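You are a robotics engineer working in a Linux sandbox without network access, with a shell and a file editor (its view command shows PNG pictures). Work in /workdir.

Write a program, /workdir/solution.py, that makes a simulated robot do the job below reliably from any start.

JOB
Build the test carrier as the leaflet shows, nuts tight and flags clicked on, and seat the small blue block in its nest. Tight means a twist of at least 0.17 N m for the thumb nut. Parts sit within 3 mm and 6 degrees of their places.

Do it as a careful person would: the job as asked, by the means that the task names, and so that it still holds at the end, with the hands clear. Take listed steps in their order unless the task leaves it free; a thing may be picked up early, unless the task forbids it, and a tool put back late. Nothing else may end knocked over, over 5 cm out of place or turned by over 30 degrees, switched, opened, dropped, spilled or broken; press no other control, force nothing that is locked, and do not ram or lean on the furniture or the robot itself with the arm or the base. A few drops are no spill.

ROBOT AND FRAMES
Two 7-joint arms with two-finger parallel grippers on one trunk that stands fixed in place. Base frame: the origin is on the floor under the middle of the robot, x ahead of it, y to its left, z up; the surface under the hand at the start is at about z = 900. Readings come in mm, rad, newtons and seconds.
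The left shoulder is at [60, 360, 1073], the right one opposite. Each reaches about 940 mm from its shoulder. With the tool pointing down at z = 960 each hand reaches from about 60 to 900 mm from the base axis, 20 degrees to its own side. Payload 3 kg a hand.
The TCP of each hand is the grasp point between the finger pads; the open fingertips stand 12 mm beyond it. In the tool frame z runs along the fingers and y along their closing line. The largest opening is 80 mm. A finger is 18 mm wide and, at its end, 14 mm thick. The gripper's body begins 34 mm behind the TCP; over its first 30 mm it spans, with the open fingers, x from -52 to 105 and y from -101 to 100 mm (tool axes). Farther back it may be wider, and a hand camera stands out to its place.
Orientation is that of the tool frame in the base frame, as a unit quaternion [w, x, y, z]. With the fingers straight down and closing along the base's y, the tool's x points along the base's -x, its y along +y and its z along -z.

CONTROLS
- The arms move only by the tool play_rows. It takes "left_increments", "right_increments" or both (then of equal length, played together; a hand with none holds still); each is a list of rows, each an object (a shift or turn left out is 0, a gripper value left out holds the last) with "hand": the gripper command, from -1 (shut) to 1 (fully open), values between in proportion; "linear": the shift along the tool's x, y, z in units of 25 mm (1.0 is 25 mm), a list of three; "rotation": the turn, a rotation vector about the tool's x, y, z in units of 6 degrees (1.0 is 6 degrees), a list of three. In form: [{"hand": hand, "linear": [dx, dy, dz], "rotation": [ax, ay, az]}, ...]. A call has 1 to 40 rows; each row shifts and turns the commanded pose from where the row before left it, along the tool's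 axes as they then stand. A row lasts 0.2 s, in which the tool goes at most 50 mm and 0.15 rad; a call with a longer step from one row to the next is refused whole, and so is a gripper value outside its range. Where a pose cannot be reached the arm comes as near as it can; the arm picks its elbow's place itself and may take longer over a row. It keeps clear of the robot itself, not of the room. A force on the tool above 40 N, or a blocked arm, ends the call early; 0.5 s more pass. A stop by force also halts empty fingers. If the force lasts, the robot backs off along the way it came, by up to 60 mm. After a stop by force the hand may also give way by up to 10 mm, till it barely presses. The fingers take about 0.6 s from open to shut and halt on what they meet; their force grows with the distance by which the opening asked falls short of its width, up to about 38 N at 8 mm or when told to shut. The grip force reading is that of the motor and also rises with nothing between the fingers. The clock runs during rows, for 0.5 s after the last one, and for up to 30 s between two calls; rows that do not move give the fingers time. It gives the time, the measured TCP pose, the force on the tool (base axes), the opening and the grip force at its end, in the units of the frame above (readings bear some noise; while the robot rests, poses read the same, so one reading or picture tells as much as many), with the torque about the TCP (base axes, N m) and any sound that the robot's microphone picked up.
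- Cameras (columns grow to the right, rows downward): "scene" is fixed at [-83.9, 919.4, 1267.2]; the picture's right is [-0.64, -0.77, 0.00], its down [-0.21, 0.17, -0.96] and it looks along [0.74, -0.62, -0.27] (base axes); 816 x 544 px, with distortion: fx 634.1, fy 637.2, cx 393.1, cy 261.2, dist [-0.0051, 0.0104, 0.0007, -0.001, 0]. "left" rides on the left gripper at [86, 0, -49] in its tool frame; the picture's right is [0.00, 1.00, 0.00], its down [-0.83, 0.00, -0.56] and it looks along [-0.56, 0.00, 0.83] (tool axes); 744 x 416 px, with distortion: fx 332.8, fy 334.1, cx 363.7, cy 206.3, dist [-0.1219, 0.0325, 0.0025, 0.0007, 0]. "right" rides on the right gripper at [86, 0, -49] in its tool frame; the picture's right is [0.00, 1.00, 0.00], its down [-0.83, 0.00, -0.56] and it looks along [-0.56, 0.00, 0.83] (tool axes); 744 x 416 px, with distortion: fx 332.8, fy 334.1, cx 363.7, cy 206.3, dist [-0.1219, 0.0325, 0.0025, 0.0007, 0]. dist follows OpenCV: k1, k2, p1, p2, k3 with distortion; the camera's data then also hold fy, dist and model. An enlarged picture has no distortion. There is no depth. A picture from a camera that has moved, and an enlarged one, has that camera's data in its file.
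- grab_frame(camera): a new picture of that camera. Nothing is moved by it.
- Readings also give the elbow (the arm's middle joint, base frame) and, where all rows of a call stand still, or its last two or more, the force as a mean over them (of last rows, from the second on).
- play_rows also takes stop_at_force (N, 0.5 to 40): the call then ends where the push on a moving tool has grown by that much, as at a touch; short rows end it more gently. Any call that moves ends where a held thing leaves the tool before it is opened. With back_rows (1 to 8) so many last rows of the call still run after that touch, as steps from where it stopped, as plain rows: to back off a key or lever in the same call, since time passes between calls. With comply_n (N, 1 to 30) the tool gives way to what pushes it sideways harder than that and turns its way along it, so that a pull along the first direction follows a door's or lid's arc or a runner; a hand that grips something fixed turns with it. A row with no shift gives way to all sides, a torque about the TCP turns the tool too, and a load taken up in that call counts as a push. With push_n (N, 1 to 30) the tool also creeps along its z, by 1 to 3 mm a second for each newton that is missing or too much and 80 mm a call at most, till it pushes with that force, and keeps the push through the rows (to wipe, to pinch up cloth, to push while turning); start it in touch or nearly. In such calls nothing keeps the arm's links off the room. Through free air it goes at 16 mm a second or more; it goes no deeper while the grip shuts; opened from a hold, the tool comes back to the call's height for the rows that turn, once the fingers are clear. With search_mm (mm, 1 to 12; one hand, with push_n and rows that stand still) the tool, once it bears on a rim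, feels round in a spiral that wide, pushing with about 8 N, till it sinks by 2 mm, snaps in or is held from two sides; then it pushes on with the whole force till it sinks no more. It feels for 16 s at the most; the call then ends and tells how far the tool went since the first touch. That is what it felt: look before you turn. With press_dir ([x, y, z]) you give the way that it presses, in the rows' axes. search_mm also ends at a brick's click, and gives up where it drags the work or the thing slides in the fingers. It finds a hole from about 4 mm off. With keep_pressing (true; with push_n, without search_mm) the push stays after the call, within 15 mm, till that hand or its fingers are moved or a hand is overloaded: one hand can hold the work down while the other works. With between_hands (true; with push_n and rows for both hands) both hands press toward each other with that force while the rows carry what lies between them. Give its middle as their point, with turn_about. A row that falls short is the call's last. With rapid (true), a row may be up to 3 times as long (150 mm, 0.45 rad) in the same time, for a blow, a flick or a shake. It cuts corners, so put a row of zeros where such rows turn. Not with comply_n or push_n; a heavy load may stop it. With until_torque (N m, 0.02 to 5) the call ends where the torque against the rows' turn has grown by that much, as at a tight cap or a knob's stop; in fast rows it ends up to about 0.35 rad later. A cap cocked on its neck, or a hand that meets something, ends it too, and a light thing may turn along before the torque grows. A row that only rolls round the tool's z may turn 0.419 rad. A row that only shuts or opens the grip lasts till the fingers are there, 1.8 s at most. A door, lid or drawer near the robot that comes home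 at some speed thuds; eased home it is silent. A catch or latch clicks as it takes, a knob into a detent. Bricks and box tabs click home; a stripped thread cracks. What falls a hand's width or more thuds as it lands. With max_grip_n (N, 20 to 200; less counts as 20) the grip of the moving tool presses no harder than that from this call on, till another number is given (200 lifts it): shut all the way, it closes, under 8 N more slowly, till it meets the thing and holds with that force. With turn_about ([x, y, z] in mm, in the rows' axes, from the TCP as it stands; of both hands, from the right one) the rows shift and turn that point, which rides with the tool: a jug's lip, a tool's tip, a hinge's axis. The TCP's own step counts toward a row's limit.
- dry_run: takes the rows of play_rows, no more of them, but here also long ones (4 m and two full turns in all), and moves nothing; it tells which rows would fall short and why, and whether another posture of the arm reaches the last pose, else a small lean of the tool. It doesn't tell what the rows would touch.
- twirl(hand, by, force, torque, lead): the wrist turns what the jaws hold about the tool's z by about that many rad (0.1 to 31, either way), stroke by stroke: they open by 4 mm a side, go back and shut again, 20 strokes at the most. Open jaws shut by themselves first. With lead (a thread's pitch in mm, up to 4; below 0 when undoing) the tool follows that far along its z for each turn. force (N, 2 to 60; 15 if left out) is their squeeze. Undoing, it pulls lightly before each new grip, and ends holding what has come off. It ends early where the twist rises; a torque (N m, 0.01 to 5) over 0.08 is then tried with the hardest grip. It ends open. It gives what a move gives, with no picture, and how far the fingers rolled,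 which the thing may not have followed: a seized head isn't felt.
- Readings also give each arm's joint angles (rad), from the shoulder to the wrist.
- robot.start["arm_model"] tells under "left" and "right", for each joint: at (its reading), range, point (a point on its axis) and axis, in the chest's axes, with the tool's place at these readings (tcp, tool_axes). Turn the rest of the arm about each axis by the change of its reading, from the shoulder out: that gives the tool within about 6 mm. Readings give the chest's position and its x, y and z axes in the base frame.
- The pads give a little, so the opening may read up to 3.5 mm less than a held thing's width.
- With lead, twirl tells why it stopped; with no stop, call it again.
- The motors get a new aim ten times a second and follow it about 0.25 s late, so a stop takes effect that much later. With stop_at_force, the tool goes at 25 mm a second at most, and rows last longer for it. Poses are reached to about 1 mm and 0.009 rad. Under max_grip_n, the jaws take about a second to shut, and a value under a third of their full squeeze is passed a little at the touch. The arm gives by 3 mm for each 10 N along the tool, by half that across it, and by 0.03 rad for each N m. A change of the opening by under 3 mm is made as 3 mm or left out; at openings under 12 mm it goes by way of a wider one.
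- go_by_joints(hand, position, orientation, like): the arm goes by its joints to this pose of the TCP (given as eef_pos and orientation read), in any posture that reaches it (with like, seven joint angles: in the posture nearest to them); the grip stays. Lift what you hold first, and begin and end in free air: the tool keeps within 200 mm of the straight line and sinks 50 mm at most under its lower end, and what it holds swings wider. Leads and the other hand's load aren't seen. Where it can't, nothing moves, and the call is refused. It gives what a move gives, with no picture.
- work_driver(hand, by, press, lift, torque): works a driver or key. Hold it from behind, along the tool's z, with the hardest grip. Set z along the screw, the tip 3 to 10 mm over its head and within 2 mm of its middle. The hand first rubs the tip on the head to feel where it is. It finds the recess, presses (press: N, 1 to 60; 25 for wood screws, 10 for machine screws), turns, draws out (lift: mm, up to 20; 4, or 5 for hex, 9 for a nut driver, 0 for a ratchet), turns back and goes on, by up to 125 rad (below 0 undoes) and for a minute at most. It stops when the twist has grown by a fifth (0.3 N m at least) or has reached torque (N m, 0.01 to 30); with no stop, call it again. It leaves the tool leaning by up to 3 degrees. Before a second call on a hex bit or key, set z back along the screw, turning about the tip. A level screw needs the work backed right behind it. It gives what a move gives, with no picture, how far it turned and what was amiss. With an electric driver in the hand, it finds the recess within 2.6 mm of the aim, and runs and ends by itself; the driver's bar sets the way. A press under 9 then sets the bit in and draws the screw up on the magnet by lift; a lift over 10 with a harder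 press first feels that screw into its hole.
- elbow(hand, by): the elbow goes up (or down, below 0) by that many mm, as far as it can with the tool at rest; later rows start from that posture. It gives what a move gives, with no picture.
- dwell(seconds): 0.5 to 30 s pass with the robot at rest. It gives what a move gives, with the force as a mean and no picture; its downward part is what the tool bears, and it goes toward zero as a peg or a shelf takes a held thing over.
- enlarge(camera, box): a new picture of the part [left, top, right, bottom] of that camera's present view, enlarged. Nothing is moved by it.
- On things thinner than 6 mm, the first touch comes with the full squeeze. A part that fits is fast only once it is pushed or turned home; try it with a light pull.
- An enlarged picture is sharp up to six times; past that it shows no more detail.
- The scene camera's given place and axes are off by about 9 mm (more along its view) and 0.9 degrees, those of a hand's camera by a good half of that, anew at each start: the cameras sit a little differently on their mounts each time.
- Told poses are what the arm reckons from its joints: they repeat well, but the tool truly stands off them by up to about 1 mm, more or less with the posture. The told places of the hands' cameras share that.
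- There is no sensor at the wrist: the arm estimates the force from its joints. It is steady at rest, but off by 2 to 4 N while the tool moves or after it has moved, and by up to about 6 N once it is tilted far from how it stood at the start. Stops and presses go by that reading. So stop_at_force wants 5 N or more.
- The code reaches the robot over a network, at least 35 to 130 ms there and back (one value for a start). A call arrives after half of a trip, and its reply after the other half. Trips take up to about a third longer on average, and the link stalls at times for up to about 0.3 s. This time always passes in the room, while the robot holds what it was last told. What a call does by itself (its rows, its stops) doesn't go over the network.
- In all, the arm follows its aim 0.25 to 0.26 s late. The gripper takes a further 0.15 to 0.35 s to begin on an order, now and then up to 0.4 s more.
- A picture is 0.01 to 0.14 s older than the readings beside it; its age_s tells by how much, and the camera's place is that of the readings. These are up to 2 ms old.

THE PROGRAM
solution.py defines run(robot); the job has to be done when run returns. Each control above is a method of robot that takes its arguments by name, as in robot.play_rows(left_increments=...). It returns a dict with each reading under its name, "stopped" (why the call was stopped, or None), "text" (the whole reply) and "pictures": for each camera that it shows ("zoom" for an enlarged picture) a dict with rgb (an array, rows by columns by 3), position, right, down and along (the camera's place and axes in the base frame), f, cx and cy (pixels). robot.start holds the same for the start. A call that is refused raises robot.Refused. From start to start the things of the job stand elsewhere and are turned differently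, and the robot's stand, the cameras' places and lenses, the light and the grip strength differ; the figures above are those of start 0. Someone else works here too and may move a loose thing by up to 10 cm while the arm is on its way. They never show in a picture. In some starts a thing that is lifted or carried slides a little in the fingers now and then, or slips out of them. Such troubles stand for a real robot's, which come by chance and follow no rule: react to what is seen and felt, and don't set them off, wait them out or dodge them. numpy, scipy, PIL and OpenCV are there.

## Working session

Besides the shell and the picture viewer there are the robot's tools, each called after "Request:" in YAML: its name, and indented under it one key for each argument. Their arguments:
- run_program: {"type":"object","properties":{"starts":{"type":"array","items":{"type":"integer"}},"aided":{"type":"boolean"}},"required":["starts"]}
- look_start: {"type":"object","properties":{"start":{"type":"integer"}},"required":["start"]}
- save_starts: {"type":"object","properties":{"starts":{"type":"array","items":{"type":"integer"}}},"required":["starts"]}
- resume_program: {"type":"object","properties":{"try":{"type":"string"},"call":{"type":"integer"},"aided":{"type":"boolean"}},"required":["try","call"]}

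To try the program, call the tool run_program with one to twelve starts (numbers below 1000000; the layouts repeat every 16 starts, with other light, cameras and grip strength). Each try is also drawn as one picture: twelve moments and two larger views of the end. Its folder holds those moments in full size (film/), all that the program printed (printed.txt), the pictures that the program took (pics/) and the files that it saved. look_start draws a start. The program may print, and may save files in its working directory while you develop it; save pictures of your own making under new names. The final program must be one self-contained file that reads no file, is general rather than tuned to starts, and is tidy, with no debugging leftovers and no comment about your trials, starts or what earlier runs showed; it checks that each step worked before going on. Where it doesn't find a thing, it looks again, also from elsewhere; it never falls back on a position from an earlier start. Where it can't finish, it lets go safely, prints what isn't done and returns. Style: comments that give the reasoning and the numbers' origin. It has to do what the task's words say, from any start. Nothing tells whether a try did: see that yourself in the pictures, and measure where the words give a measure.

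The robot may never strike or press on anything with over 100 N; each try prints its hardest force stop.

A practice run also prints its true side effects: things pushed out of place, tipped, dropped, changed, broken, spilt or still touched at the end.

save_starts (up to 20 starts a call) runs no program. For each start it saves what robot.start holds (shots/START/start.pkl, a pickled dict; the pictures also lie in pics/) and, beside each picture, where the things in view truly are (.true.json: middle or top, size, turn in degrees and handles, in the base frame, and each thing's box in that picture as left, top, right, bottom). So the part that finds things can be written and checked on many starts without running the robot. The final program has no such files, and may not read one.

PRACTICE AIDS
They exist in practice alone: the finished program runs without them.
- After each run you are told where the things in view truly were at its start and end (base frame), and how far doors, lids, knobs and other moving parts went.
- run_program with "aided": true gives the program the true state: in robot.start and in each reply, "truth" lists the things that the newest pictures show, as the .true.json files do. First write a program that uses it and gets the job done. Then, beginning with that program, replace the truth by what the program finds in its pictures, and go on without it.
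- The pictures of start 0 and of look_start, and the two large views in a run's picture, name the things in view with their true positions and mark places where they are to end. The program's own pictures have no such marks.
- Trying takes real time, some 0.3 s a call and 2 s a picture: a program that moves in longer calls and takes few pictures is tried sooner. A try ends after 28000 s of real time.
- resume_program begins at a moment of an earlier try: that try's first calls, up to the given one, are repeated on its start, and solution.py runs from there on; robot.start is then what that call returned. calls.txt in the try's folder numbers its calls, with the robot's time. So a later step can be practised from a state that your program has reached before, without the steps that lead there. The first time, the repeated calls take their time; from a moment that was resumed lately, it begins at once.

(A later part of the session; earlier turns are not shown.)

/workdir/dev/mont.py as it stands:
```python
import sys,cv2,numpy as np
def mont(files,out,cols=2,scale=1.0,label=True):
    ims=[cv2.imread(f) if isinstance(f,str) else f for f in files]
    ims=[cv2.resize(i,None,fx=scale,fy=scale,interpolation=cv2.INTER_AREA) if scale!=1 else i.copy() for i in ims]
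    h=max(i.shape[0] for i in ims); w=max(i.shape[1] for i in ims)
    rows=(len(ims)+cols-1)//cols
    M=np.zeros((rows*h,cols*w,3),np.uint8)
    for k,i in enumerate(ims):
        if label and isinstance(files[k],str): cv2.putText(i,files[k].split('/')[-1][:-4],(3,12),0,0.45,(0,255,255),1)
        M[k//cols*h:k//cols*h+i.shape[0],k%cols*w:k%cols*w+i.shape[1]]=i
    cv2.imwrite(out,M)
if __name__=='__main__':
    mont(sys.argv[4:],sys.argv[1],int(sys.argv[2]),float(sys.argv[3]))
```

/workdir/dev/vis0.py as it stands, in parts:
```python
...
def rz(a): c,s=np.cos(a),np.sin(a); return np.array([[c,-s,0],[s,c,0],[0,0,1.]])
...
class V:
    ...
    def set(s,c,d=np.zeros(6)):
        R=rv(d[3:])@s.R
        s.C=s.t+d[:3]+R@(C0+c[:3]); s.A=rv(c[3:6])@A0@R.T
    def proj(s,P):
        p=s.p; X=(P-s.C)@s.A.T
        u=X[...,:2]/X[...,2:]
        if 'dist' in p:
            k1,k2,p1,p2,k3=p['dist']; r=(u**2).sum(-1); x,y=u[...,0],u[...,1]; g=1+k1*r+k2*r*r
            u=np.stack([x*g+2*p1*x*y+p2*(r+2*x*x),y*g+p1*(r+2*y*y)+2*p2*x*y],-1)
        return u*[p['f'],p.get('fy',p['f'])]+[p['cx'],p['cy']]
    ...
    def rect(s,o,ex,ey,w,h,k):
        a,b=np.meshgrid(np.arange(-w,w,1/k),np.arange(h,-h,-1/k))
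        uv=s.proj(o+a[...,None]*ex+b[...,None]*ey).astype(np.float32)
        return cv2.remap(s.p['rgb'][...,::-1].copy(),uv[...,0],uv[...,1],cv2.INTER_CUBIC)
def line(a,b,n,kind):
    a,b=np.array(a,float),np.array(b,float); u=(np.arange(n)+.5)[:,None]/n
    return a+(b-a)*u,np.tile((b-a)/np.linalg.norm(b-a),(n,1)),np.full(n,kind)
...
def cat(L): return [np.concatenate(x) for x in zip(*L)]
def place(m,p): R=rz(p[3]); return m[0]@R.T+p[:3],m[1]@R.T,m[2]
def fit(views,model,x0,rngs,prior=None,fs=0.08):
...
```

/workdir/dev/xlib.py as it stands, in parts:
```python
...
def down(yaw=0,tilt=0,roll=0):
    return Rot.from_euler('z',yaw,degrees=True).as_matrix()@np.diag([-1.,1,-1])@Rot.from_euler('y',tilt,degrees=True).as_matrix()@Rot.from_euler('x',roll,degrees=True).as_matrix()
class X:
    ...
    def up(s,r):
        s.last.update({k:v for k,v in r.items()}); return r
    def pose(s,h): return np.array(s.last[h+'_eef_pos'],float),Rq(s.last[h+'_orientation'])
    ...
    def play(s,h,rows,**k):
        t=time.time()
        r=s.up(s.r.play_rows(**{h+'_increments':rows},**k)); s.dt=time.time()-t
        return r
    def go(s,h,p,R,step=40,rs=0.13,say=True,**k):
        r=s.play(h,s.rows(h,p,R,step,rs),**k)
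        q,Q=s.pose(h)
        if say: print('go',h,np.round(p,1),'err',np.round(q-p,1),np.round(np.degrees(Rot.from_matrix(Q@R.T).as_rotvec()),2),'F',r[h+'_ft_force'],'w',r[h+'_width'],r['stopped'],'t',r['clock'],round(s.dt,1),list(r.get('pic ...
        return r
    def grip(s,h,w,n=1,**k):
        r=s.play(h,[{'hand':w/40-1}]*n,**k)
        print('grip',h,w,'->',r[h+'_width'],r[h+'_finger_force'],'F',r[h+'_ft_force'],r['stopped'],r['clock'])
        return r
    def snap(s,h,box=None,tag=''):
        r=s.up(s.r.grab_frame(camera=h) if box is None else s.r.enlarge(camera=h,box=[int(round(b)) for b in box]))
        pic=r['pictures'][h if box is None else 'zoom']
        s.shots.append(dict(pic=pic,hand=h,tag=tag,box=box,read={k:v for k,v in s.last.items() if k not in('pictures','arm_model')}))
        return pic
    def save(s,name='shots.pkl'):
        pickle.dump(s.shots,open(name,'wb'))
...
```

View /workdir/pics/m.png

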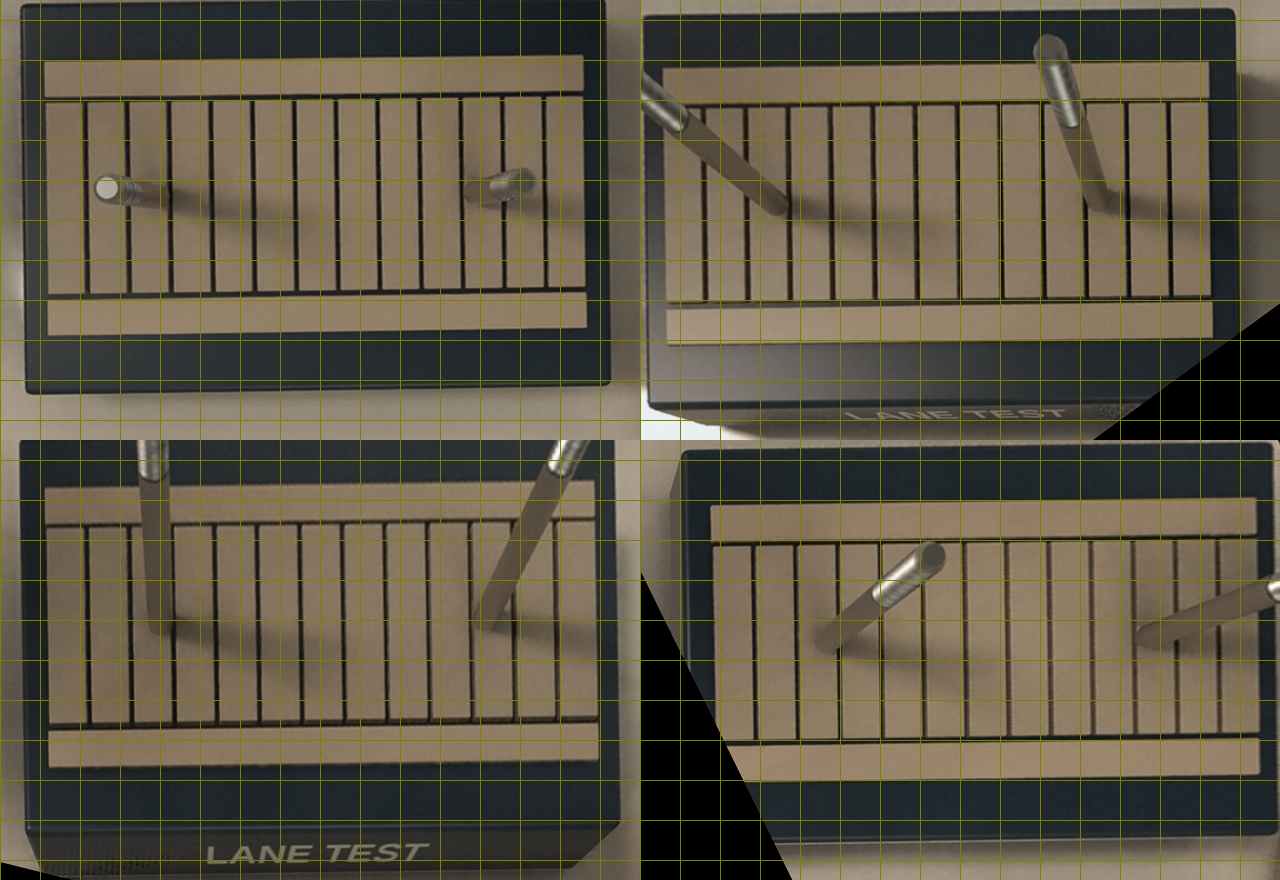

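```bash
cd /workdir; cat > dev/g3.py <<'EOF'
import sys; sys.path.insert(0,'/workdir/dev')
from vis0 import *
from mont import mont
np.set_printoptions(precision=3,suppress=True,linewidth=200)
S=pickle.load(open('runs/004_start0/shots.pkl','rb'))
def jig(d):
    pitch,hl,hw,gap,zr=d
    L=[line([(k-5.5)*pitch,-20,0],[(k-5.5)*pitch,20,0],6,2) for k in range(12)]
    L+=[line([-60,s*gap,0],[60,s*gap,0],14,2) for s in(1,-1)]
    L+=[line([-60*s,s*hw,zr],[60*s,s*hw,zr],14,0) for s in(1,-1)]
    L+=[line([hl*s,-30,0],[hl*s,30,0],8,0) for s in(1,-1)]
    return cat(L)
d0=[10.5,68,34.5,25,0]
for mode in ('cam','tool','mix'):
    Vs=[V(s,mode) for s in S if s['tag']=='jig']
    # per view start
    pts=[]
    for v in Vs:
        best=None
        m=jig(d0); g=cv2.cvtColor(v.im,cv2.COLOR_RGB2GRAY)
        gx=np.linspace(-1,1,15)
        inner=np.array([[a*66,b*32.5,0] for a in gx for b in(-1,1)]+[[a*66,b*32,0] for b in gx for a in(-1,1)])
        outer=inner+np.c_[np.r_[np.zeros(30),np.sign(inner[30:,0])*4],np.r_[np.sign(inner[:30,1])*4,np.zeros(30)],np.zeros(60)]
        for dx in range(-12,13):
            for dy in range(-12,13):
                p=np.array([684+dx,220+dy,921,np.radians(-75.5)])
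                f=lambda Q:cv2.remap(g,*(v.proj(Q@rz(p[3]).T+p[:3]).astype(np.float32).T[:,None]),1,borderMode=cv2.BORDER_REPLICATE).mean()
                sc=f(inner)-f(outer)
                if best is None or sc>best[0]: best=sc,p
        p,e,fr=fit([v],lambda x,i,v:place(m,x),best[1],(3,2,1))
        P=place(m,p)[0]; pts.append((v.proj(P)))
    def r0(x):
        o=[]
        for v,q in zip(Vs,pts):
            v.set(x[4:10]); o.append((v.proj(place(jig(d0),x[:4])[0])-q).ravel()/v.p['f']*200)
        return np.concatenate(o)
    x=least_squares(r0,np.r_[684,220,921,np.radians(-76),np.zeros(6)]).x
    n=len(Vs)//2
    def model(x,i,v):
        v.set(x[4:10],x[15+6*(i//2):21+6*(i//2)]); return place(jig(x[10:15]),x[:4])
    x=np.r_[x,d0,np.zeros(6*n)]
    x,e,fr=fit(Vs,model,x,(3,1.5,1),prior=lambda x:(x[15:].reshape(-1,6)/[.5,.5,.5,.002,.002,.002]).ravel()*0.05)
    print(mode,e,fr,'jig',x[:3],np.degrees(x[3]),'cam',x[4:7],np.degrees(x[7:10]),'dims',x[10:15])
    print(np.c_[x[15:].reshape(-1,6)[:,:3],np.degrees(x[15:].reshape(-1,6)[:,3:])])
    np.save(f'dev/cal0_{mode}.npy',x)
EOF
time python3 dev/g3.py
```

```text
cam 0.07464755029900916 0.9310344827586207 jig [684.541 219.391 928.291] -75.80587305534473 cam [ 12.763  -0.474 -16.123] [ 0.014  0.494 -0.455] dims [11.085 71.473 36.404 26.139 -0.091]
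[[ 0.184  0.103  0.543 -0.045  0.009 -0.025]
 [-0.288 -0.649 -0.61   0.034 -0.211  0.105]
 [ 0.317  0.102 -0.036 -0.002  0.026  0.015]
 [ 0.013  0.54  -0.603  0.04  -0.03  -0.008]
 [-0.027 -0.646  0.377  0.012 -0.075 -0.021]
 [-0.195  0.399  0.223  0.013 -0.032 -0.044]]
tool 0.06834590500432963 0.9344827586206896 jig [684.07  220.22  923.025] -76.00626799731039 cam [ 7.149 -0.34   0.065] [ 0.061  0.517 -0.553] dims [10.466 67.504 34.356 24.675 -0.049]
[[ 0.087 -0.005  0.165  0.021  0.001 -0.025]
 [-0.239 -0.031 -0.166  0.109 -0.03   0.125]
 [ 0.082  0.016  0.009  0.053  0.087  0.051]
 [ 0.233 -0.142 -0.096 -0.009 -0.061 -0.026]
 [-0.228  0.165 -0.027  0.068  0.092 -0.006]
 [ 0.058 -0.002  0.114  0.084  0.008 -0.099]]
mix 0.06839603421153928 0.9327586206896552 jig [684.066 220.25  923.376] -75.89763352987637 cam [ 7.469 -0.307 -0.795] [ 0.046  0.539 -0.535] dims [10.495 67.694 34.457 24.748 -0.049]
[[ 0.049  0.118  0.189 -0.002  0.002 -0.02 ]
 [-0.206 -0.049 -0.184 -0.003 -0.168  0.109]
 [ 0.099 -0.073  0.003 -0.007  0.     0.026]
 [ 0.165 -0.161 -0.125  0.039 -0.029 -0.025]
 [-0.139  0.154 -0.009  0.01  -0.031 -0.02 ]
 [ 0.028  0.011  0.126 -0.003 -0.052 -0.065]]
real	0m14.153s
user	0m21.242s
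sys	0m0.188s
```

```bash
cd /workdir; cat > dev/g4.py <<'EOF'
import sys; sys.path.insert(0,'/workdir/dev')
from vis0 import *
from mont import mont
np.set_printoptions(precision=2,suppress=True,linewidth=200)
S=pickle.load(open('runs/004_start0/shots.pkl','rb'))
x=np.load('dev/cal0_tool.npy'); cal=x[4:10]; J=x[:4]
def vs(tag,zoom=True):
    o=[V(s,'tool') for s in S if s['tag']==tag and (s['box'] is not None)==zoom]
    for v in o: v.set(cal)
    return o
def grid(im,w,h,k,st=5):
    for a in range(-w,w):
        if a%st==0: cv2.line(im,((a+w)*k,0),((a+w)*k,2*h*k),(0,90,90) if a else (0,0,160)); cv2.putText(im,str(a),((a+w)*k,10),0,.35,(0,255,255))
    for a in range(-h,h):
        if a%st==0: cv2.line(im,(0,(h-a)*k),(2*w*k,(h-a)*k),(0,90,90) if a else (0,0,160)); cv2.putText(im,str(a),(0,(h-a)*k),0,.35,(0,255,255))
    return im
def side(v,P,w,h,k):
    d=P-v.C; ex=np.cross(d,[0,0,1.]); ex/=np.linalg.norm(ex)
    return grid(v.rect(np.array(P,float),ex,np.array([0,0,1.]),w,h,k),w,h,k)
if __name__=='__main__':
    out=[]
    st=J[:3]+rz(J[3])@[40,0,0]; st[2]=950
    out.append(side(vs('stud')[0],st,15,30,10))
    out.append(side(vs('stud')[1],st,15,30,10))
    out.append(side(vs('spacer')[1],np.array([551,23,910.]),15,30,10))
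    out.append(side(vs('nut')[1],np.array([557,-66,910.]),15,30,10))
    out.append(side(vs('flag')[1],np.array([649,-32,910.]),15,30,10))
    mont(out,'pics/m.png',5)
    R=rz(np.radians(6))
    out=[grid(vs('puck')[i].rect(np.array([658,63,z]),R[:,0],R[:,1],55,55,7),55,55,7,10) for i,z in((3,910.),(3,924.))]
    mont(out,'pics/m2.png',2)
EOF
time python3 dev/g4.py
```

```text
real	0m0.570s
user	0m0.660s
sys	0m0.127s
```

View /workdir/pics/m.png

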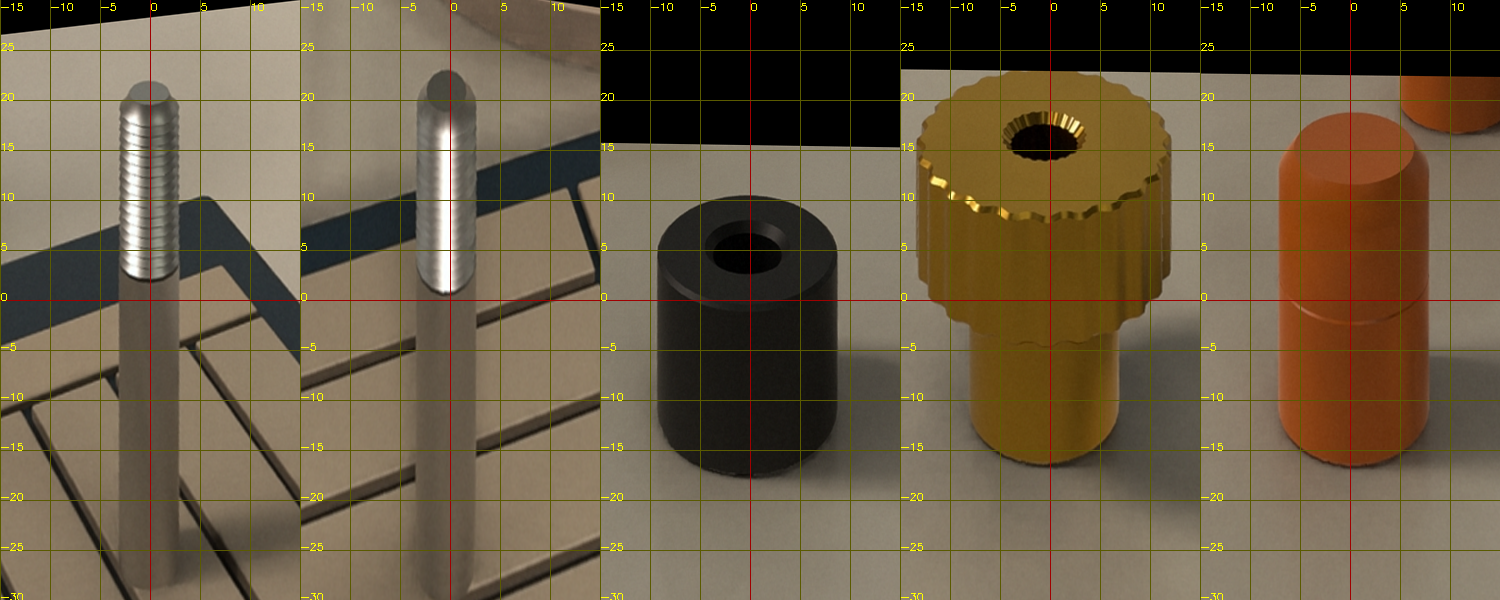

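View /workdir/pics/m2.png

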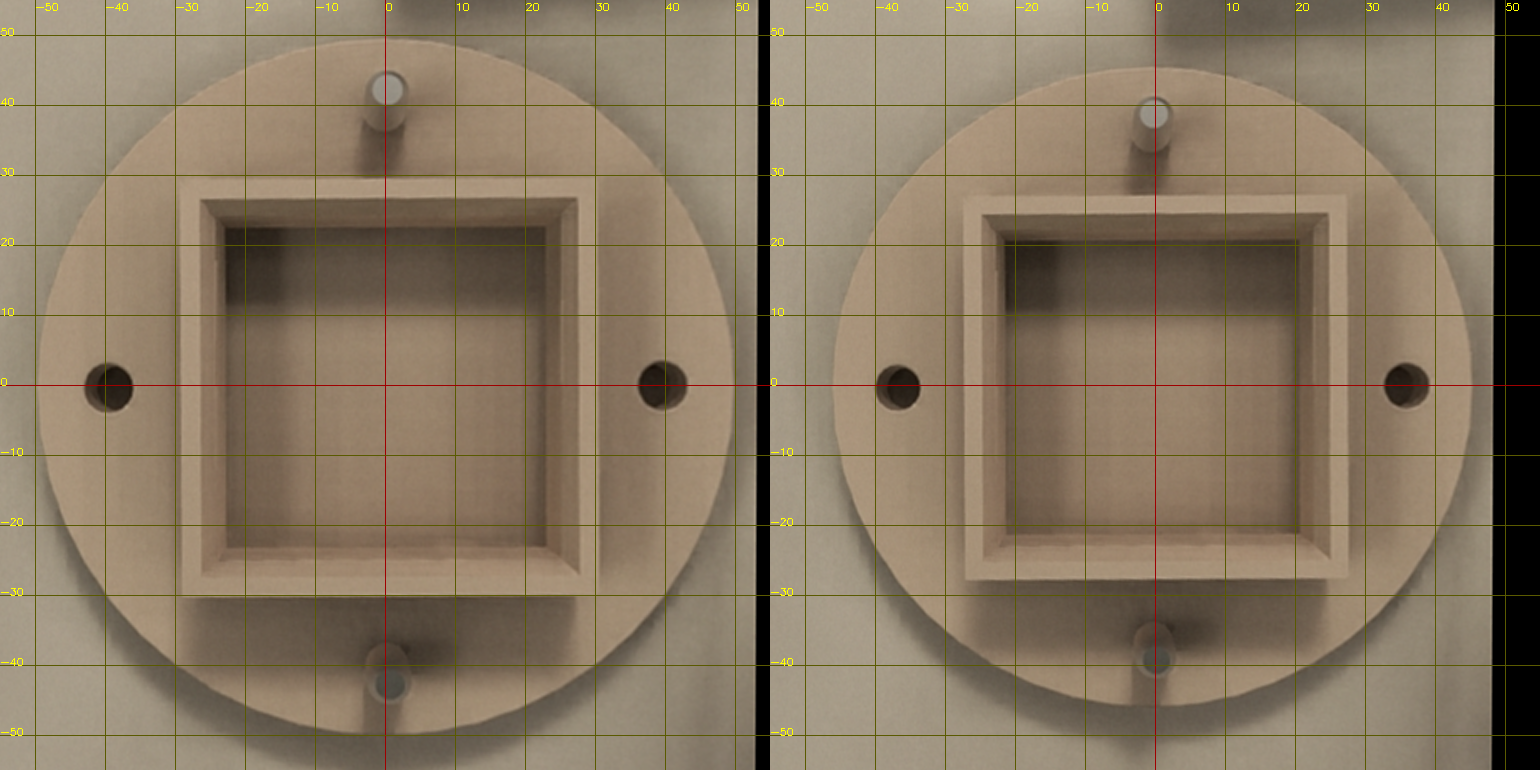

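```bash
cd /workdir; cat >> dev/xlib.py <<'EOF'
    def tell(s,*names,cam='left'):
        r=s.up(s.r.grab_frame(camera=cam))
        print('  truth',[(t['name'],t['centre'],t['yaw'],t['tilt']) for t in r.get('truth',[]) if any(n in t['name'] for n in names)])
    def extra(s,r):
        skip=('clock','left_','right_','chest','left joints','right joints')
        return [l for l in r['text'].split('\n') if not l.startswith(skip)]
    def mv(s,h,p,R,step=40,hand=None,settle=2,**k):
        rows=s.rows(h,p,R,step,0.14)+[{}]*settle
        if hand is not None: rows[0]['hand']=hand/40-1
        r=s.play(h,rows,**k); q,Q=s.pose(h)
        print('mv',h,np.round(p,1),'err',np.round(q-p,1),np.round(np.degrees(Rot.from_matrix(Q@R.T).as_rotvec()),2),'F',r[h+'_ft_force'],'T',r[h+'_wrist_torque'],'w',r[h+'_width'],r[h+'_finger_force'],r['stopped'],'t',r['clock'],s.extra(r))
        return r
    def pick(s,h,p,R,w,H=1040):
        p=np.array(p,float)
        s.mv(h,[p[0],p[1],H],R,hand=w); s.mv(h,p+[0,0,20],R,25); s.mv(h,p,R,10)
        s.grip(h,0); s.mv(h,[p[0],p[1],H],R,20)
        s.snap(h,[364-150,416-168,364+150,416],'held')
    def put(s,h,xy,z0,z1,R,w,H=1040,f=8):
        s.mv(h,[*xy,H],R); s.mv(h,[*xy,z0],R,20)
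        s.snap(h,[364-150,416-168,364+150,416],'over')
        s.mv(h,[*xy,z1],R,5,settle=0,stop_at_force=f)
        s.snap(h,[364-150,416-168,364+150,416],'in')
        if w is not None:
            s.grip(h,w); s.mv(h,[*s.pose(h)[0][:2],H],R,25)
EOF
cat > dev/e3.py <<'EOF'
def run(robot):
    x=X(robot); h='left'
    x.go('right',[450,-350,1240],down(0))
    J=np.array([684.07,220.22]); u=np.array([np.cos(np.radians(-76)),np.sin(np.radians(-76))]); v=np.array([-u[1],u[0]])
    A,B=J+40*u,J-40*u
    x.pick(h,[575,375,924.5],down(-2),44)
    x.put(h,J,986,944,down(-76),38); x.tell('bracket','jig')
    for p,S in (([553,226,920],B),([551,23,920],A)):
        x.pick(h,p,down(0),34)
        x.put(h,S,994,946,down(14),28); x.tell('spacer','jig')
    w=np.array([np.cos(np.radians(6)),np.sin(np.radians(6))])
    x.pick(h,[*(np.array([658,63])+16*w),925],down(6),66)
    x.put(h,J+16*u,1000,966,down(-76),63); x.tell('puck','jig')
    for p,S in (([535,169,922],B),([533,115,922],A)):
        x.pick(h,p,down(-91),32)
        x.put(h,S,986,962,down(-76),27); x.tell('washer','jig')
    x.pick(h,[557,-66,928],down(0),42)
    x.put(h,B,1003,975,down(-76),None,f=6); x.tell('nut','jig')
    x.save()
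EOF
cat dev/xlib.py dev/e3.py > solution.py
```

```text
(no output)
```

Request:
run_program:
  starts: [0]
  aided: true

```text
start 0: the program ran to its end; ended at 126 s after 97 calls; force stops 2, the hardest at 40 N; side effects: tc nut0 is still touched; picture: runs/005_start0/film.png
truly, at the start (base frame, mm): belt jig middle [684.0, 220.0, 935.0], turned -76.0 degrees; belt bracket middle [575.0, 375.0, 915.0], turned -2.0 degrees; carrier puck middle [658.0, 63.0, 912.0], turned -174.0 degrees; spacer middle [551.0, 23.0, 908.0], turned -44.0 degrees; washer middle [535.0, 169.0, 914.0], turned -91.0 degrees; spacer middle [553.0, 226.0, 908.0], turned 94.0 degrees; washer middle [533.0, 115.0, 914.0], turned -91.0 degrees; small block middle [942.0, 119.0, 922.0], turned -138.0 degrees; thumb nut middle [557.0, -66.0, 913.0], turned -30.0 degrees; sensor flag middle [649.0, -32.0, 913.0], turned 125.0 degrees; thumb nut middle [654.0, -153.0, 913.0], turned 57.0 degrees; sensor flag middle [702.0, -47.0, 913.0], turned -103.0 degrees; parts rest middle [575.0, 375.0, 906.0], turned -2.0 degrees; plastic cup middle [800.0, 370.0, 938.0], turned -90.0 degrees; parts rest middle [534.0, 142.0, 906.0], turned -1.0 degrees; plastic cup middle [810.0, 250.0, 938.0], turned -90.0 degrees
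truly, at the end (base frame, mm): belt jig middle [684.0, 220.0, 935.0], turned -76.0 degrees; belt bracket middle [575.0, 375.0, 915.0], turned -2.0 degrees; carrier puck middle [684.0, 220.0, 952.0], turned 104.0 degrees; spacer middle [694.0, 181.0, 932.0], turned -25.0 degrees; washer middle [674.0, 259.0, 950.0], turned -76.0 degrees; spacer middle [674.0, 259.0, 932.0], turned 110.0 degrees; washer middle [694.0, 182.0, 950.0], turned -76.0 degrees; small block middle [942.0, 119.0, 922.0], turned -138.0 degrees; thumb nut middle [674.0, 259.0, 976.0], turned -107.0 degrees; sensor flag middle [649.0, -32.0, 913.0], turned 125.0 degrees; thumb nut middle [654.0, -153.0, 913.0], turned 57.0 degrees; sensor flag middle [702.0, -47.0, 913.0], turned -103.0 degrees; plastic cup middle [810.0, 250.0, 938.0], turned -90.0 degrees; parts rest middle [575.0, 375.0, 906.0], turned -2.0 degrees; plastic cup middle [800.0, 370.0, 938.0], turned -90.0 degrees; parts rest middle [534.0, 142.0, 906.0], turned -1.0 degrees
truly, parts that move: main switch turns from 0 (shut) to 90 (open) degrees: 0 at the start, 0 to 0 on the way, 0 at the end; first lane key slides from 0 (shut) to 5 (open) mm: -0 at the start, -0 to -0 on the way, -0 at the end; second lane key slides from 0 (shut) to 5 (open) mm: -0 at the start, -0 to -0 on the way, -0 at the end
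 hardest at 40 N']
mv left [693.7 181.4 986. ] err [-0.2 -0.6  0.5] [ 0.09 -0.07 -0.03] F [-0.9, 0.0, 0.0] T [0.14, -0.16, 0.18] w 16.2 37.9 None t 105.5 ['stops so far: 2, the hardest at 40 N']
mv left [693.7 181.4 962. ] err [ 0.1 -0.4 -0.1] [ 0.09 -0.07 -0.03] F [-0.9, 0.4, 1.9] T [-0.01, -0.21, 0.17] w 16.2 37.6 None t 107.1 ['stops so far: 2, the hardest at 40 N']
grip left 27 -> 27.4 0.0 F [-0.9, 1.2, 1.7] None 108.3
mv left [ 693.8  181.  1040. ] err [ 0.1  0.2 -0.1] [ 0.09 -0.07 -0.03] F [0.8, 1.1, -0.5] T [0.03, 0.0, 0.14] w 27.4 0.1 None t 110.1 ['stops so far: 2, the hardest at 40 N']
  truth [('belt jig', [684.0, 220.0, 935.0], -76.0, 0), ('washer', [674.0, 259.0, 950.0], -76.0, 0), ('washer', [694.0, 182.0, 950.0], -76.0, 0)]
mv left [ 557.  -66. 1040.] err [0.7 0.2 1.8] [-0.11  0.34  0.23] F [-1.4, 0.5, -0.6] T [0.19, -0.12, 0.17] w 42.5 0.0 None t 113.2 ['stops so far: 2, the hardest at 40 N']
mv left [557. -66. 948.] err [ 0.4 -0.8 -0.2] [ 0.   -0.34  0.23] F [-1.9, 0.6, 0.7] T [0.04, -0.26, 0.23] w 42.5 0.0 None t 114.9 ['stops so far: 2, the hardest at 40 N']
mv left [557. -66. 928.] err [0.2 0.5 0.2] [-0.23  0.   -0.34] F [0.4, 0.8, 1.3] T [-0.03, -0.15, 0.33] w 42.5 0.1 None t 116.3 ['stops so far: 2, the hardest at 40 N']
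grip left 0 -> 23.8 37.9 F [-0.2, 0.9, 1.8] None 118.0
mv left [ 557.  -66. 1040.] err [-0.1  0.  -0.3] [0.   0.11 0.23] F [-2.8, 0.4, -2.8] T [0.09, -0.42, 0.02] w 23.8 37.6 None t 120.1 ['stops so far: 2, the hardest at 40 N']
mv left [ 674.4  259.  1040. ] err [ 1.2 -0.6 -0.2] [ 0.36 -0.28  0.22] F [-0.6, 0.4, -0.9] T [0.18, -0.25, 0.13] w 23.8 37.2 None t 123.2 ['stops so far: 2, the hardest at 40 N']
mv left [ 674.4  259.  1003. ] err [-0.4  0.1  0.4] [-0.02  0.16 -0.35] F [-1.2, 1.0, -0.3] T [0.04, -0.31, 0.2] w 23.8 38.2 None t 124.5 ['stops so far: 2, the hardest at 40 N']
mv left [674.4 259.  975. ] err [-0.1 -0.1 15.4] [-0.02  0.16 -0.35] F [-1.5, -1.2, 1.1] T [0.29, -0.42, 0.4] w 23.8 37.6 stopped in row 5 (left hand): the force on the tool changed by as much as was asked; the commanded pose now lies on the row's line, as far along as the tool got t 126.1 ['stops so far: 2, the hardest at 40 N', "stopped in row 5 (left hand): the force on the tool changed by as much as was asked; the commanded pose now lies on the row's line, as far along as the tool got"]
  truth [('belt jig', [684.0, 220.0, 935.0], -76.0, 0), ('thumb nut', [674.0, 259.0, 976.0], -107.0, 0), ('thumb nut', [654.0, -153.0, 913.0], 57.0, 0)]
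```

```bash
cd /workdir; d=$(ls -d runs/* | tail -1); echo $d; ls $d/pics/*.png | xargs -n1 basename | tr '\n' ' '; cat $d/printed.txt | cut -c1-260; tail -3 $d/calls.txt
```

```text
runs/005_start0
000_left.png 000_right.png 000_scene.png 008_zoom.png 012_zoom.png 014_zoom.png 018_left.png 026_zoom.png 029_zoom.png 032_zoom.png 035_left.png 043_zoom.png 046_zoom.png 049_zoom.png 052_left.png 060_zoom.png 064_zoom.png 066_zoom.png 070_left.png 077_zoom.png 081_zoom.png 083_zoom.png 087_left.png 094_zoom.png 098_zoom.png 100_zoom.png 104_left.png 111_zoom.png 115_zoom.png 117_zoom.png 118_left.png go right [ 450 -350 1240] err [-0.2 -0.5  0. ] [0.11 0.   0.  ] F [-0.7, -0.3, -1.7] w 79.9 None t 2.0 2.4 []
mv left [ 575.  375. 1040.] err [-0.3 -0.1  0.3] [-0.11  0.   -0.18] F [0.9, 0.5, 0.5] T [0.15, -0.12, 0.13] w 43.9 0.1 None t 4.1 []
mv left [575.  375.  944.5] err [-0.1  0.5  9.9] [0.35 0.22 0.28] F [-2.0, 0.8, 1.2] T [0.22, -0.29, 0.21] w 43.9 0.0 stopped in row 5 (left hand): the force on the tool passed its limit at 40 N (the readings are from after the stop); the commanded pose is now
mv left [575.  375.  924.5] err [ 0.4  0.2 17.1] [ 1.13 -0.71  0.62] F [0.0, 0.9, 1.1] T [0.12, -0.1, 0.26] w 43.9 0.0 stopped in row 4 (left hand): the force on the tool passed its limit at 40 N (the readings are from after the stop); the commanded pose is no
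grip left 0 -> 0.0 29.4 F [0.1, 0.9, 1.3] None 8.2
mv left [ 575.  375. 1040.] err [-0.3  0.4 -0.2] [-0.23  0.12  0.05] F [-0.6, -0.1, -0.7] T [0.15, -0.21, -0.03] w 0.0 29.7 None t 10.2 ['stops so far: 2, the hardest at 40 N']
mv left [ 684.1  220.2 1040. ] err [0.  0.5 0.3] [ 0.25 -0.05 -0.28] F [0.2, 0.4, -1.1] T [0.04, 0.06, 0.19] w 0.0 29.9 None t 13.2 ['stops so far: 2, the hardest at 40 N']
mv left [684.1 220.2 986. ] err [-0.6 -0.5  0.3] [ 0.04 -0.32  0.22] F [-2.0, -0.3, -0.7] T [0.21, -0.26, 0.13] w 0.0 29.4 None t 14.8 ['stops so far: 2, the hardest at 40 N']
mv left [684.1 220.2 944. ] err [ 0.2 -0.5 -0.1] [-0.41  0.03  0.22] F [-1.2, 0.7, 1.1] T [0.0, -0.21, 0.24] w 0.0 29.9 None t 17.2 ['stops so far: 2, the hardest at 40 N']
grip left 38 -> 38.2 0.1 F [-0.4, 1.3, 1.0] None 18.5
mv left [ 684.3  219.6 1040. ] err [-0.1  0.6 -0.4] [ 0.04 -0.32 -0.35] F [-0.9, 1.9, -1.2] T [0.13, -0.34, 0.04] w 38.2 0.2 None t 20.2 ['stops so far: 2, the hardest at 40 N']
  truth [('belt jig', [684.0, 220.0, 935.0], -76.0, 0), ('belt bracket', [575.0, 375.0, 915.0], -2.0, 0)]
mv left [ 553.  226. 1040.] err [ 0.3 -0.6  0.2] [0.23 0.11 0.11] F [-0.4, 0.9, 0.7] T [0.12, -0.18, 0.28] w 33.8 0.0 None t 23.3 ['stops so far: 2, the hardest at 40 N']
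mv left [553. 226. 940.] err [ 0.2 -0.6  0.7] [-0.11 -0.23  0.11] F [-1.0, 0.3, 0.5] T [0.08, -0.23, 0.19] w 33.8 0.0 None t 25.2 ['stops so far: 2, the hardest at 40 N']
mv left [553. 226. 920.] err [-0.5 -0.1  0. ] [-0.46  0.11  0.11] F [-0.1, 0.4, 1.7] T [0.17, -0.19, 0.32] w 33.8 0.0 None t 26.8 ['stops so far: 2, the hardest at 40 N']
grip left 0 -> 16.9 38.3 F [-0.2, 1.2, 1.3] None 28.0
mv left [ 553.  226. 1040.] err [-0.2 -0.1  0.5] [ 0.11 -0.34  0.11] F [-0.8, -1.0, -1.1] T [0.27, -0.14, 0.02] w 16.9 38.0 None t 30.4 ['stops so far: 2, the hardest at 40 N']
mv left [ 674.4  259.  1040. ] err [ 0.1 -0.1 -0.5] [-0.24  0.09 -0.33] F [-1.7, 1.5, 0.2] T [0.03, -0.34, -0.01] w 16.9 38.0 None t 32.2 ['stops so far: 2, the hardest at 40 N']
mv left [674.4 259.  994. ] err [ 0.  -0.4  0. ] [ 0.13 -0.1   0.25] F [-2.7, -0.2, 0.5] T [0.12, -0.38, 0.14] w 16.9 38.4 None t 33.8 ['stops so far: 2, the hardest at 40 N']
mv left [674.4 259.  946. ] err [-0.2 -0.4 26.8] [ 0.13 -0.1  -0.33] F [-1.5, 1.9, -0.9] T [-0.03, -0.29, 0.03] w 16.9 37.9 stopped in row 6 (left hand): the force on the tool changed by as much as was asked; the commanded pose now lies on the row's line, as f
grip left 28 -> 28.1 0.0 F [-1.5, 1.9, -0.9] None 36.9
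mv left [ 674.3  258.5 1040. ] err [-0.3  0.3 -0.2] [ 0.13 -0.1   0.14] F [0.3, 1.2, -1.4] T [0.06, -0.04, -0.01] w 28.1 0.1 None t 38.5 ['stops so far: 2, the hardest at 40 N']
  truth [('belt jig', [684.0, 220.0, 935.0], -76.0, 0), ('spacer', [551.0, 23.0, 908.0], -44.0, 0), ('spacer', [674.0, 259.0, 932.0], 110.0, 0)]
mv left [ 551.   23. 1040.] err [0.4 0.2 1.6] [-0.23  0.23  0.11] F [-1.7, 1.2, 0.0] T [0.12, -0.26, 0.1] w 33.8 0.0 None t 40.9 ['stops so far: 2, the hardest at 40 N']
mv left [551.  23. 940.] err [ 0.3 -0.5 -0.4] [0.23 0.   0.11] F [-1.0, 1.1, -0.1] T [0.04, -0.18, 0.19] w 33.8 0.1 None t 42.9 ['stops so far: 2, the hardest at 40 N']
mv left [551.  23. 920.] err [ 0.1  0.6 -0.1] [0.23 0.   0.11] F [-0.2, -0.4, 2.0] T [0.19, -0.12, 0.2] w 33.8 0.1 None t 44.2 ['stops so far: 2, the hardest at 40 N']
grip left 0 -> 16.6 38.1 F [0.2, -0.2, 1.3] None 45.4
mv left [ 551.   23. 1040.] err [-1.  -0.3  0.9] [ 0.    0.   -0.34] F [0.3, -1.6, -1.6] T [0.23, -0.22, 0.04] w 16.6 37.7 None t 47.8 ['stops so far: 2, the hardest at 40 N']
mv left [ 693.7  181.4 1040. ] err [0.1 0.5 0.2] [ 0.03 -0.23 -0.22] F [-1.2, -1.6, 0.3] T [0.4, -0.33, 0.07] w 16.6 38.0 None t 50.0 ['stops so far: 2, the hardest at 40 N']
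mv left [693.7 181.4 994. ] err [ 0.4 -0.2  0.2] [ 0.03 -0.23  0.25] F [-1.5, 1.2, 1.1] T [0.07, -0.24, 0.09] w 16.6 38.5 None t 51.6 ['stops so far: 2, the hardest at 40 N']
mv left [693.7 181.4 946. ] err [ 0.4 -0.5  0.3] [ 0.03 -0.23 -0.22] F [-0.2, -1.8, 1.4] T [0.44, -0.23, 0.38] w 16.6 37.6 None t 54.2 ['stops so far: 2, the hardest at 40 N']
grip left 28 -> 27.4 0.1 F [-0.1, -1.8, 1.4] None 55.8
mv left [ 694.1  180.9 1040. ] err [-0.2  0.6 -0.8] [-0.01  0.11  0.14] F [0.2, 0.8, -0.8] T [0.02, -0.01, 0.05] w 27.4 0.1 None t 57.6 ['stops so far: 2, the hardest at 40 N']
  truth [('belt jig', [684.0, 220.0, 935.0], -76.0, 0), ('spacer', [694.0, 181.0, 932.0], -25.0, 0), ('spacer', [674.0, 259.0, 932.0], 110.0, 0)]
mv left [ 673.9   64.7 1040. ] err [ 0.3 -0.5  1.1] [-0.02  0.34  0.19] F [-0.2, -0.3, 0.3] T [0.15, -0.14, 0.18] w 65.5 0.1 None t 59.2 ['stops so far: 2, the hardest at 40 N']
mv left [673.9  64.7 945. ] err [0.6 0.3 0. ] [ 0.02 -0.34 -0.16] F [-0.3, -1.0, 1.1] T [0.25, -0.12, 0.15] w 65.5 0.0 None t 61.0 ['stops so far: 2, the hardest at 40 N']
mv left [673.9  64.7 925. ] err [ 0.4 -0.4 -0.1] [ 0.02 -0.34 -0.16] F [-0.3, 0.1, 2.0] T [0.28, -0.2, 0.25] w 65.5 0.0 None t 62.6 ['stops so far: 2, the hardest at 40 N']
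grip left 0 -> 54.7 37.6 F [0.0, 0.8, 1.3] None 64.3
mv left [ 673.9   64.7 1040. ] err [0.1 0.  0.5] [0.   0.   0.19] F [-1.3, 0.2, -1.8] T [0.21, -0.38, 0.11] w 54.7 38.4 None t 66.4 ['stops so far: 2, the hardest at 40 N']
mv left [ 687.9  204.7 1040. ] err [-0.8  0.2  0. ] [0.07 0.09 0.29] F [0.7, -1.3, -0.6] T [0.44, -0.09, 0.06] w 54.7 37.6 None t 69.7 ['stops so far: 2, the hardest at 40 N']
mv left [ 687.9  204.7 1000. ] err [1.  0.5 0.3] [-0.37 -0.29 -0.19] F [-0.7, -0.2, 0.8] T [0.15, -0.18, 0.31] w 54.7 37.5 None t 71.2 ['stops so far: 2, the hardest at 40 N']
mv left [687.9 204.7 966. ] err [ 0.4 -0.3 10.6] [ 0.05  0.25 -0.19] F [-1.2, 0.2, 0.1] T [0.17, -0.3, 0.21] w 54.7 38.1 stopped in row 7 (left hand): the force on the tool changed by as much as was asked; the commanded pose now lies on the row's line, as far 
grip left 63 -> 62.6 0.0 F [-1.5, 0.4, 0.3] None 74.8
mv left [ 688.3  204.5 1040. ] err [-0.7 -0.2  0.4] [ 0.27 -0.21  0.13] F [-2.0, -0.3, -0.5] T [0.31, -0.35, 0.13] w 62.6 0.2 None t 76.4 ['stops so far: 2, the hardest at 40 N']
  truth [('belt jig', [684.0, 220.0, 935.0], -76.0, 0), ('carrier puck', [684.0, 220.0, 952.0], 104.0, 0)]
mv left [ 535.  169. 1040.] err [0.2 0.5 0.1] [-0.16  0.16  0.11] F [-0.9, 0.9, -0.5] T [0.21, -0.15, 0.25] w 31.7 0.0 None t 78.3 ['stops so far: 2, the hardest at 40 N']
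mv left [535. 169. 942.] err [-0.1 -0.3  0.4] [-0.16  0.16  0.11] F [-1.3, 0.9, -0.2] T [0.09, -0.08, 0.13] w 31.7 0.1 None t 80.0 ['stops so far: 2, the hardest at 40 N']
mv left [535. 169. 922.] err [-0.2  0.1 -0.9] [ 0.08 -0.08 -0.13] F [-0.7, -0.4, 1.2] T [0.21, -0.01, 0.2] w 31.7 0.1 None t 81.6 ['stops so far: 2, the hardest at 40 N']
grip left 0 -> 16.6 37.3 F [-0.7, -0.4, 1.2] None 82.8
mv left [ 535.  169. 1040.] err [ 0.2 -0.5  0.2] [ 0.08 -0.08 -0.3 ] F [0.7, 0.6, -0.2] T [0.1, 0.0, 0.1] w 16.6 37.8 None t 84.9 ['stops so far: 2, the hardest at 40 N']
mv left [ 674.4  259.  1040. ] err [0.3 1.  0.1] [ 0.02 -0.16  0.06] F [-2.5, 0.5, -0.3] T [0.11, -0.43, 0.1] w 16.6 38.3 None t 87.0 ['stops so far: 2, the hardest at 40 N']
mv left [674.4 259.  986. ] err [-0.7 -0.3  0.1] [ 0.02 -0.16  0.06] F [-1.4, -0.3, -0.5] T [0.18, -0.19, 0.11] w 16.6 38.2 None t 88.5 ['stops so far: 2, the hardest at 40 N']
mv left [674.4 259.  962. ] err [-0.3 -0.7  0.4] [ 0.02 -0.16  0.06] F [-1.9, 0.2, 0.4] T [0.34, -0.41, 0.11] w 16.6 38.3 None t 90.2 ['stops so far: 2, the hardest at 40 N']
grip left 27 -> 27.4 0.0 F [-1.8, 0.3, 0.2] None 91.2
mv left [ 674.2  258.3 1040. ] err [ 0.3  0.2 -0.1] [-0.06  0.48  0.13] F [-1.5, 0.2, -1.3] T [0.21, -0.41, 0.17] w 27.4 0.0 None t 93.0 ['stops so far: 2, the hardest at 40 N']
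  truth [('belt jig', [684.0, 220.0, 935.0], -76.0, 0), ('washer', [674.0, 259.0, 950.0], -76.0, 0), ('washer', [533.0, 115.0, 914.0], -91.0, 0)]
mv left [ 533.  115. 1040.] err [ 0.   0.3 -0.5] [-0.08  0.08  0.03] F [-0.4, -0.5, 0.3] T [0.3, -0.14, 0.11] w 32.4 0.0 None t 95.2 ['stops so far: 2, the hardest at 40 N']
mv left [533. 115. 942.] err [0.4 0.2 0.1] [ 0.24 -0.08 -0.13] F [-1.1, 0.9, -0.1] T [0.08, -0.31, 0.17] w 32.4 0.0 None t 97.0 ['stops so far: 2, the hardest at 40 N']
mv left [533. 115. 922.] err [ 0.1 -0.3 -0.1] [ 0.24 -0.08 -0.3 ] F [-0.6, 2.1, 1.3] T [-0.02, -0.07, 0.26] w 32.4 0.1 None t 98.5 ['stops so far: 2, the hardest at 40 N']
grip left 0 -> 16.2 38.2 F [-0.6, 2.1, 1.3] None 99.7
mv left [ 533.  115. 1040.] err [-0.9  0.8  0. ] [-0.24  0.08  0.19] F [-0.6, -0.4, -1.1] T [0.3, -0.13, 0.14] w 16.2 37.8 None t 101.9 ['stops so far: 2, the hardest at 40 N']
mv left [ 693.7  181.4 1040. ] err [1.2 0.8 0. ] [ 0.09 -0.07 -0.03] F [-0.3, 0.5, 1.7] T [0.12, -0.17, 0.14] w 16.2 38.1 None t 103.9 ['stops so far: 2, the hardest at 40 N']
mv left [693.7 181.4 986. ] err [-0.2 -0.6  0.5] [ 0.09 -0.07 -0.03] F [-0.9, 0.0, 0.0] T [0.14, -0.16, 0.18] w 16.2 37.9 None t 105.5 ['stops so far: 2, the hardest at 40 N']
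mv left [693.7 181.4 962. ] err [ 0.1 -0.4 -0.1] [ 0.09 -0.07 -0.03] F [-0.9, 0.4, 1.9] T [-0.01, -0.21, 0.17] w 16.2 37.6 None t 107.1 ['stops so far: 2, the hardest at 40 N']
grip left 27 -> 27.4 0.0 F [-0.9, 1.2, 1.7] None 108.3
mv left [ 693.8  181.  1040. ] err [ 0.1  0.2 -0.1] [ 0.09 -0.07 -0.03] F [0.8, 1.1, -0.5] T [0.03, 0.0, 0.14] w 27.4 0.1 None t 110.1 ['stops so far: 2, the hardest at 40 N']
  truth [('belt jig', [684.0, 220.0, 935.0], -76.0, 0), ('washer', [674.0, 259.0, 950.0], -76.0, 0), ('washer', [694.0, 182.0, 950.0], -76.0, 0)]
mv left [ 557.  -66. 1040.] err [0.7 0.2 1.8] [-0.11  0.34  0.23] F [-1.4, 0.5, -0.6] T [0.19, -0.12, 0.17] w 42.5 0.0 None t 113.2 ['stops so far: 2, the hardest at 40 N']
mv left [557. -66. 948.] err [ 0.4 -0.8 -0.2] [ 0.   -0.34  0.23] F [-1.9, 0.6, 0.7] T [0.04, -0.26, 0.23] w 42.5 0.0 None t 114.9 ['stops so far: 2, the hardest at 40 N']
mv left [557. -66. 928.] err [0.2 0.5 0.2] [-0.23  0.   -0.34] F [0.4, 0.8, 1.3] T [-0.03, -0.15, 0.33] w 42.5 0.1 None t 116.3 ['stops so far: 2, the hardest at 40 N']
grip left 0 -> 23.8 37.9 F [-0.2, 0.9, 1.8] None 118.0
mv left [ 557.  -66. 1040.] err [-0.1  0.  -0.3] [0.   0.11 0.23] F [-2.8, 0.4, -2.8] T [0.09, -0.42, 0.02] w 23.8 37.6 None t 120.1 ['stops so far: 2, the hardest at 40 N']
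mv left [ 674.4  259.  1040. ] err [ 1.2 -0.6 -0.2] [ 0.36 -0.28  0.22] F [-0.6, 0.4, -0.9] T [0.18, -0.25, 0.13] w 23.8 37.2 None t 123.2 ['stops so far: 2, the hardest at 40 N']
mv left [ 674.4  259.  1003. ] err [-0.4  0.1  0.4] [-0.02  0.16 -0.35] F [-1.2, 1.0, -0.3] T [0.04, -0.31, 0.2] w 23.8 38.2 None t 124.5 ['stops so far: 2, the hardest at 40 N']
mv left [674.4 259.  975. ] err [-0.1 -0.1 15.4] [-0.02  0.16 -0.35] F [-1.5, -1.2, 1.1] T [0.29, -0.42, 0.4] w 23.8 37.6 stopped in row 5 (left hand): the force on the tool changed by as much as was asked; the commanded pose now lies on the row's line, as far
  truth [('belt jig', [684.0, 220.0, 935.0], -76.0, 0), ('thumb nut', [674.0, 259.0, 976.0], -107.0, 0), ('thumb nut', [654.0, -153.0, 913.0], 57.0, 0)]
95 126.1 s play_rows
96 126.1 s enlarge
97 126.2 s grab_frame
```

```bash
cd /workdir/runs/005_start0/pics; python3 /workdir/dev/mont.py /workdir/pics/m.png 3 0.7 ../film/00*.png 026_zoom.png 029_zoom.png 032_zoom.png 060_zoom.png 064_zoom.png 066_zoom.png 081_zoom.png 083_zoom.png 115_zoom.png 117_zoom.png 118_left.png; ls ../film; python3 - <<'EOF'
import sys; sys.path.insert(0,'/workdir/dev')
import pickle,numpy as np
d=pickle.load(open('/workdir/shots/0/start.pkl','rb'))
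p=d['pictures']['left']
for uv,z in (((487,43),902),((476,190),902),((587,340),1165)):
    u=(np.array(uv)-[p['cx'],p['cy']])/p['f']; u0=u.copy()
    for i in range(9): r=u@u; u=u0/(1-.1219*r+.0325*r*r)
    r=u[0]*p['right']+u[1]*p['down']+p['along']; c=p['position']+[-7,0,0]; print(c+r*(z-c[2])/r[2])
EOF
```

```text
00_0s.png
01_13s.png
02_25s.png
03_36s.png
04_48s.png
05_59s.png
06_70s.png
07_80s.png
08_93s.png
09_104s.png
10_116s.png
11_126s.png
[545.15417252 439.49219185 902.        ]
[729.54370771 459.71438311 902.        ]
[ 681.59653922  451.0148281  1165.        ]
```

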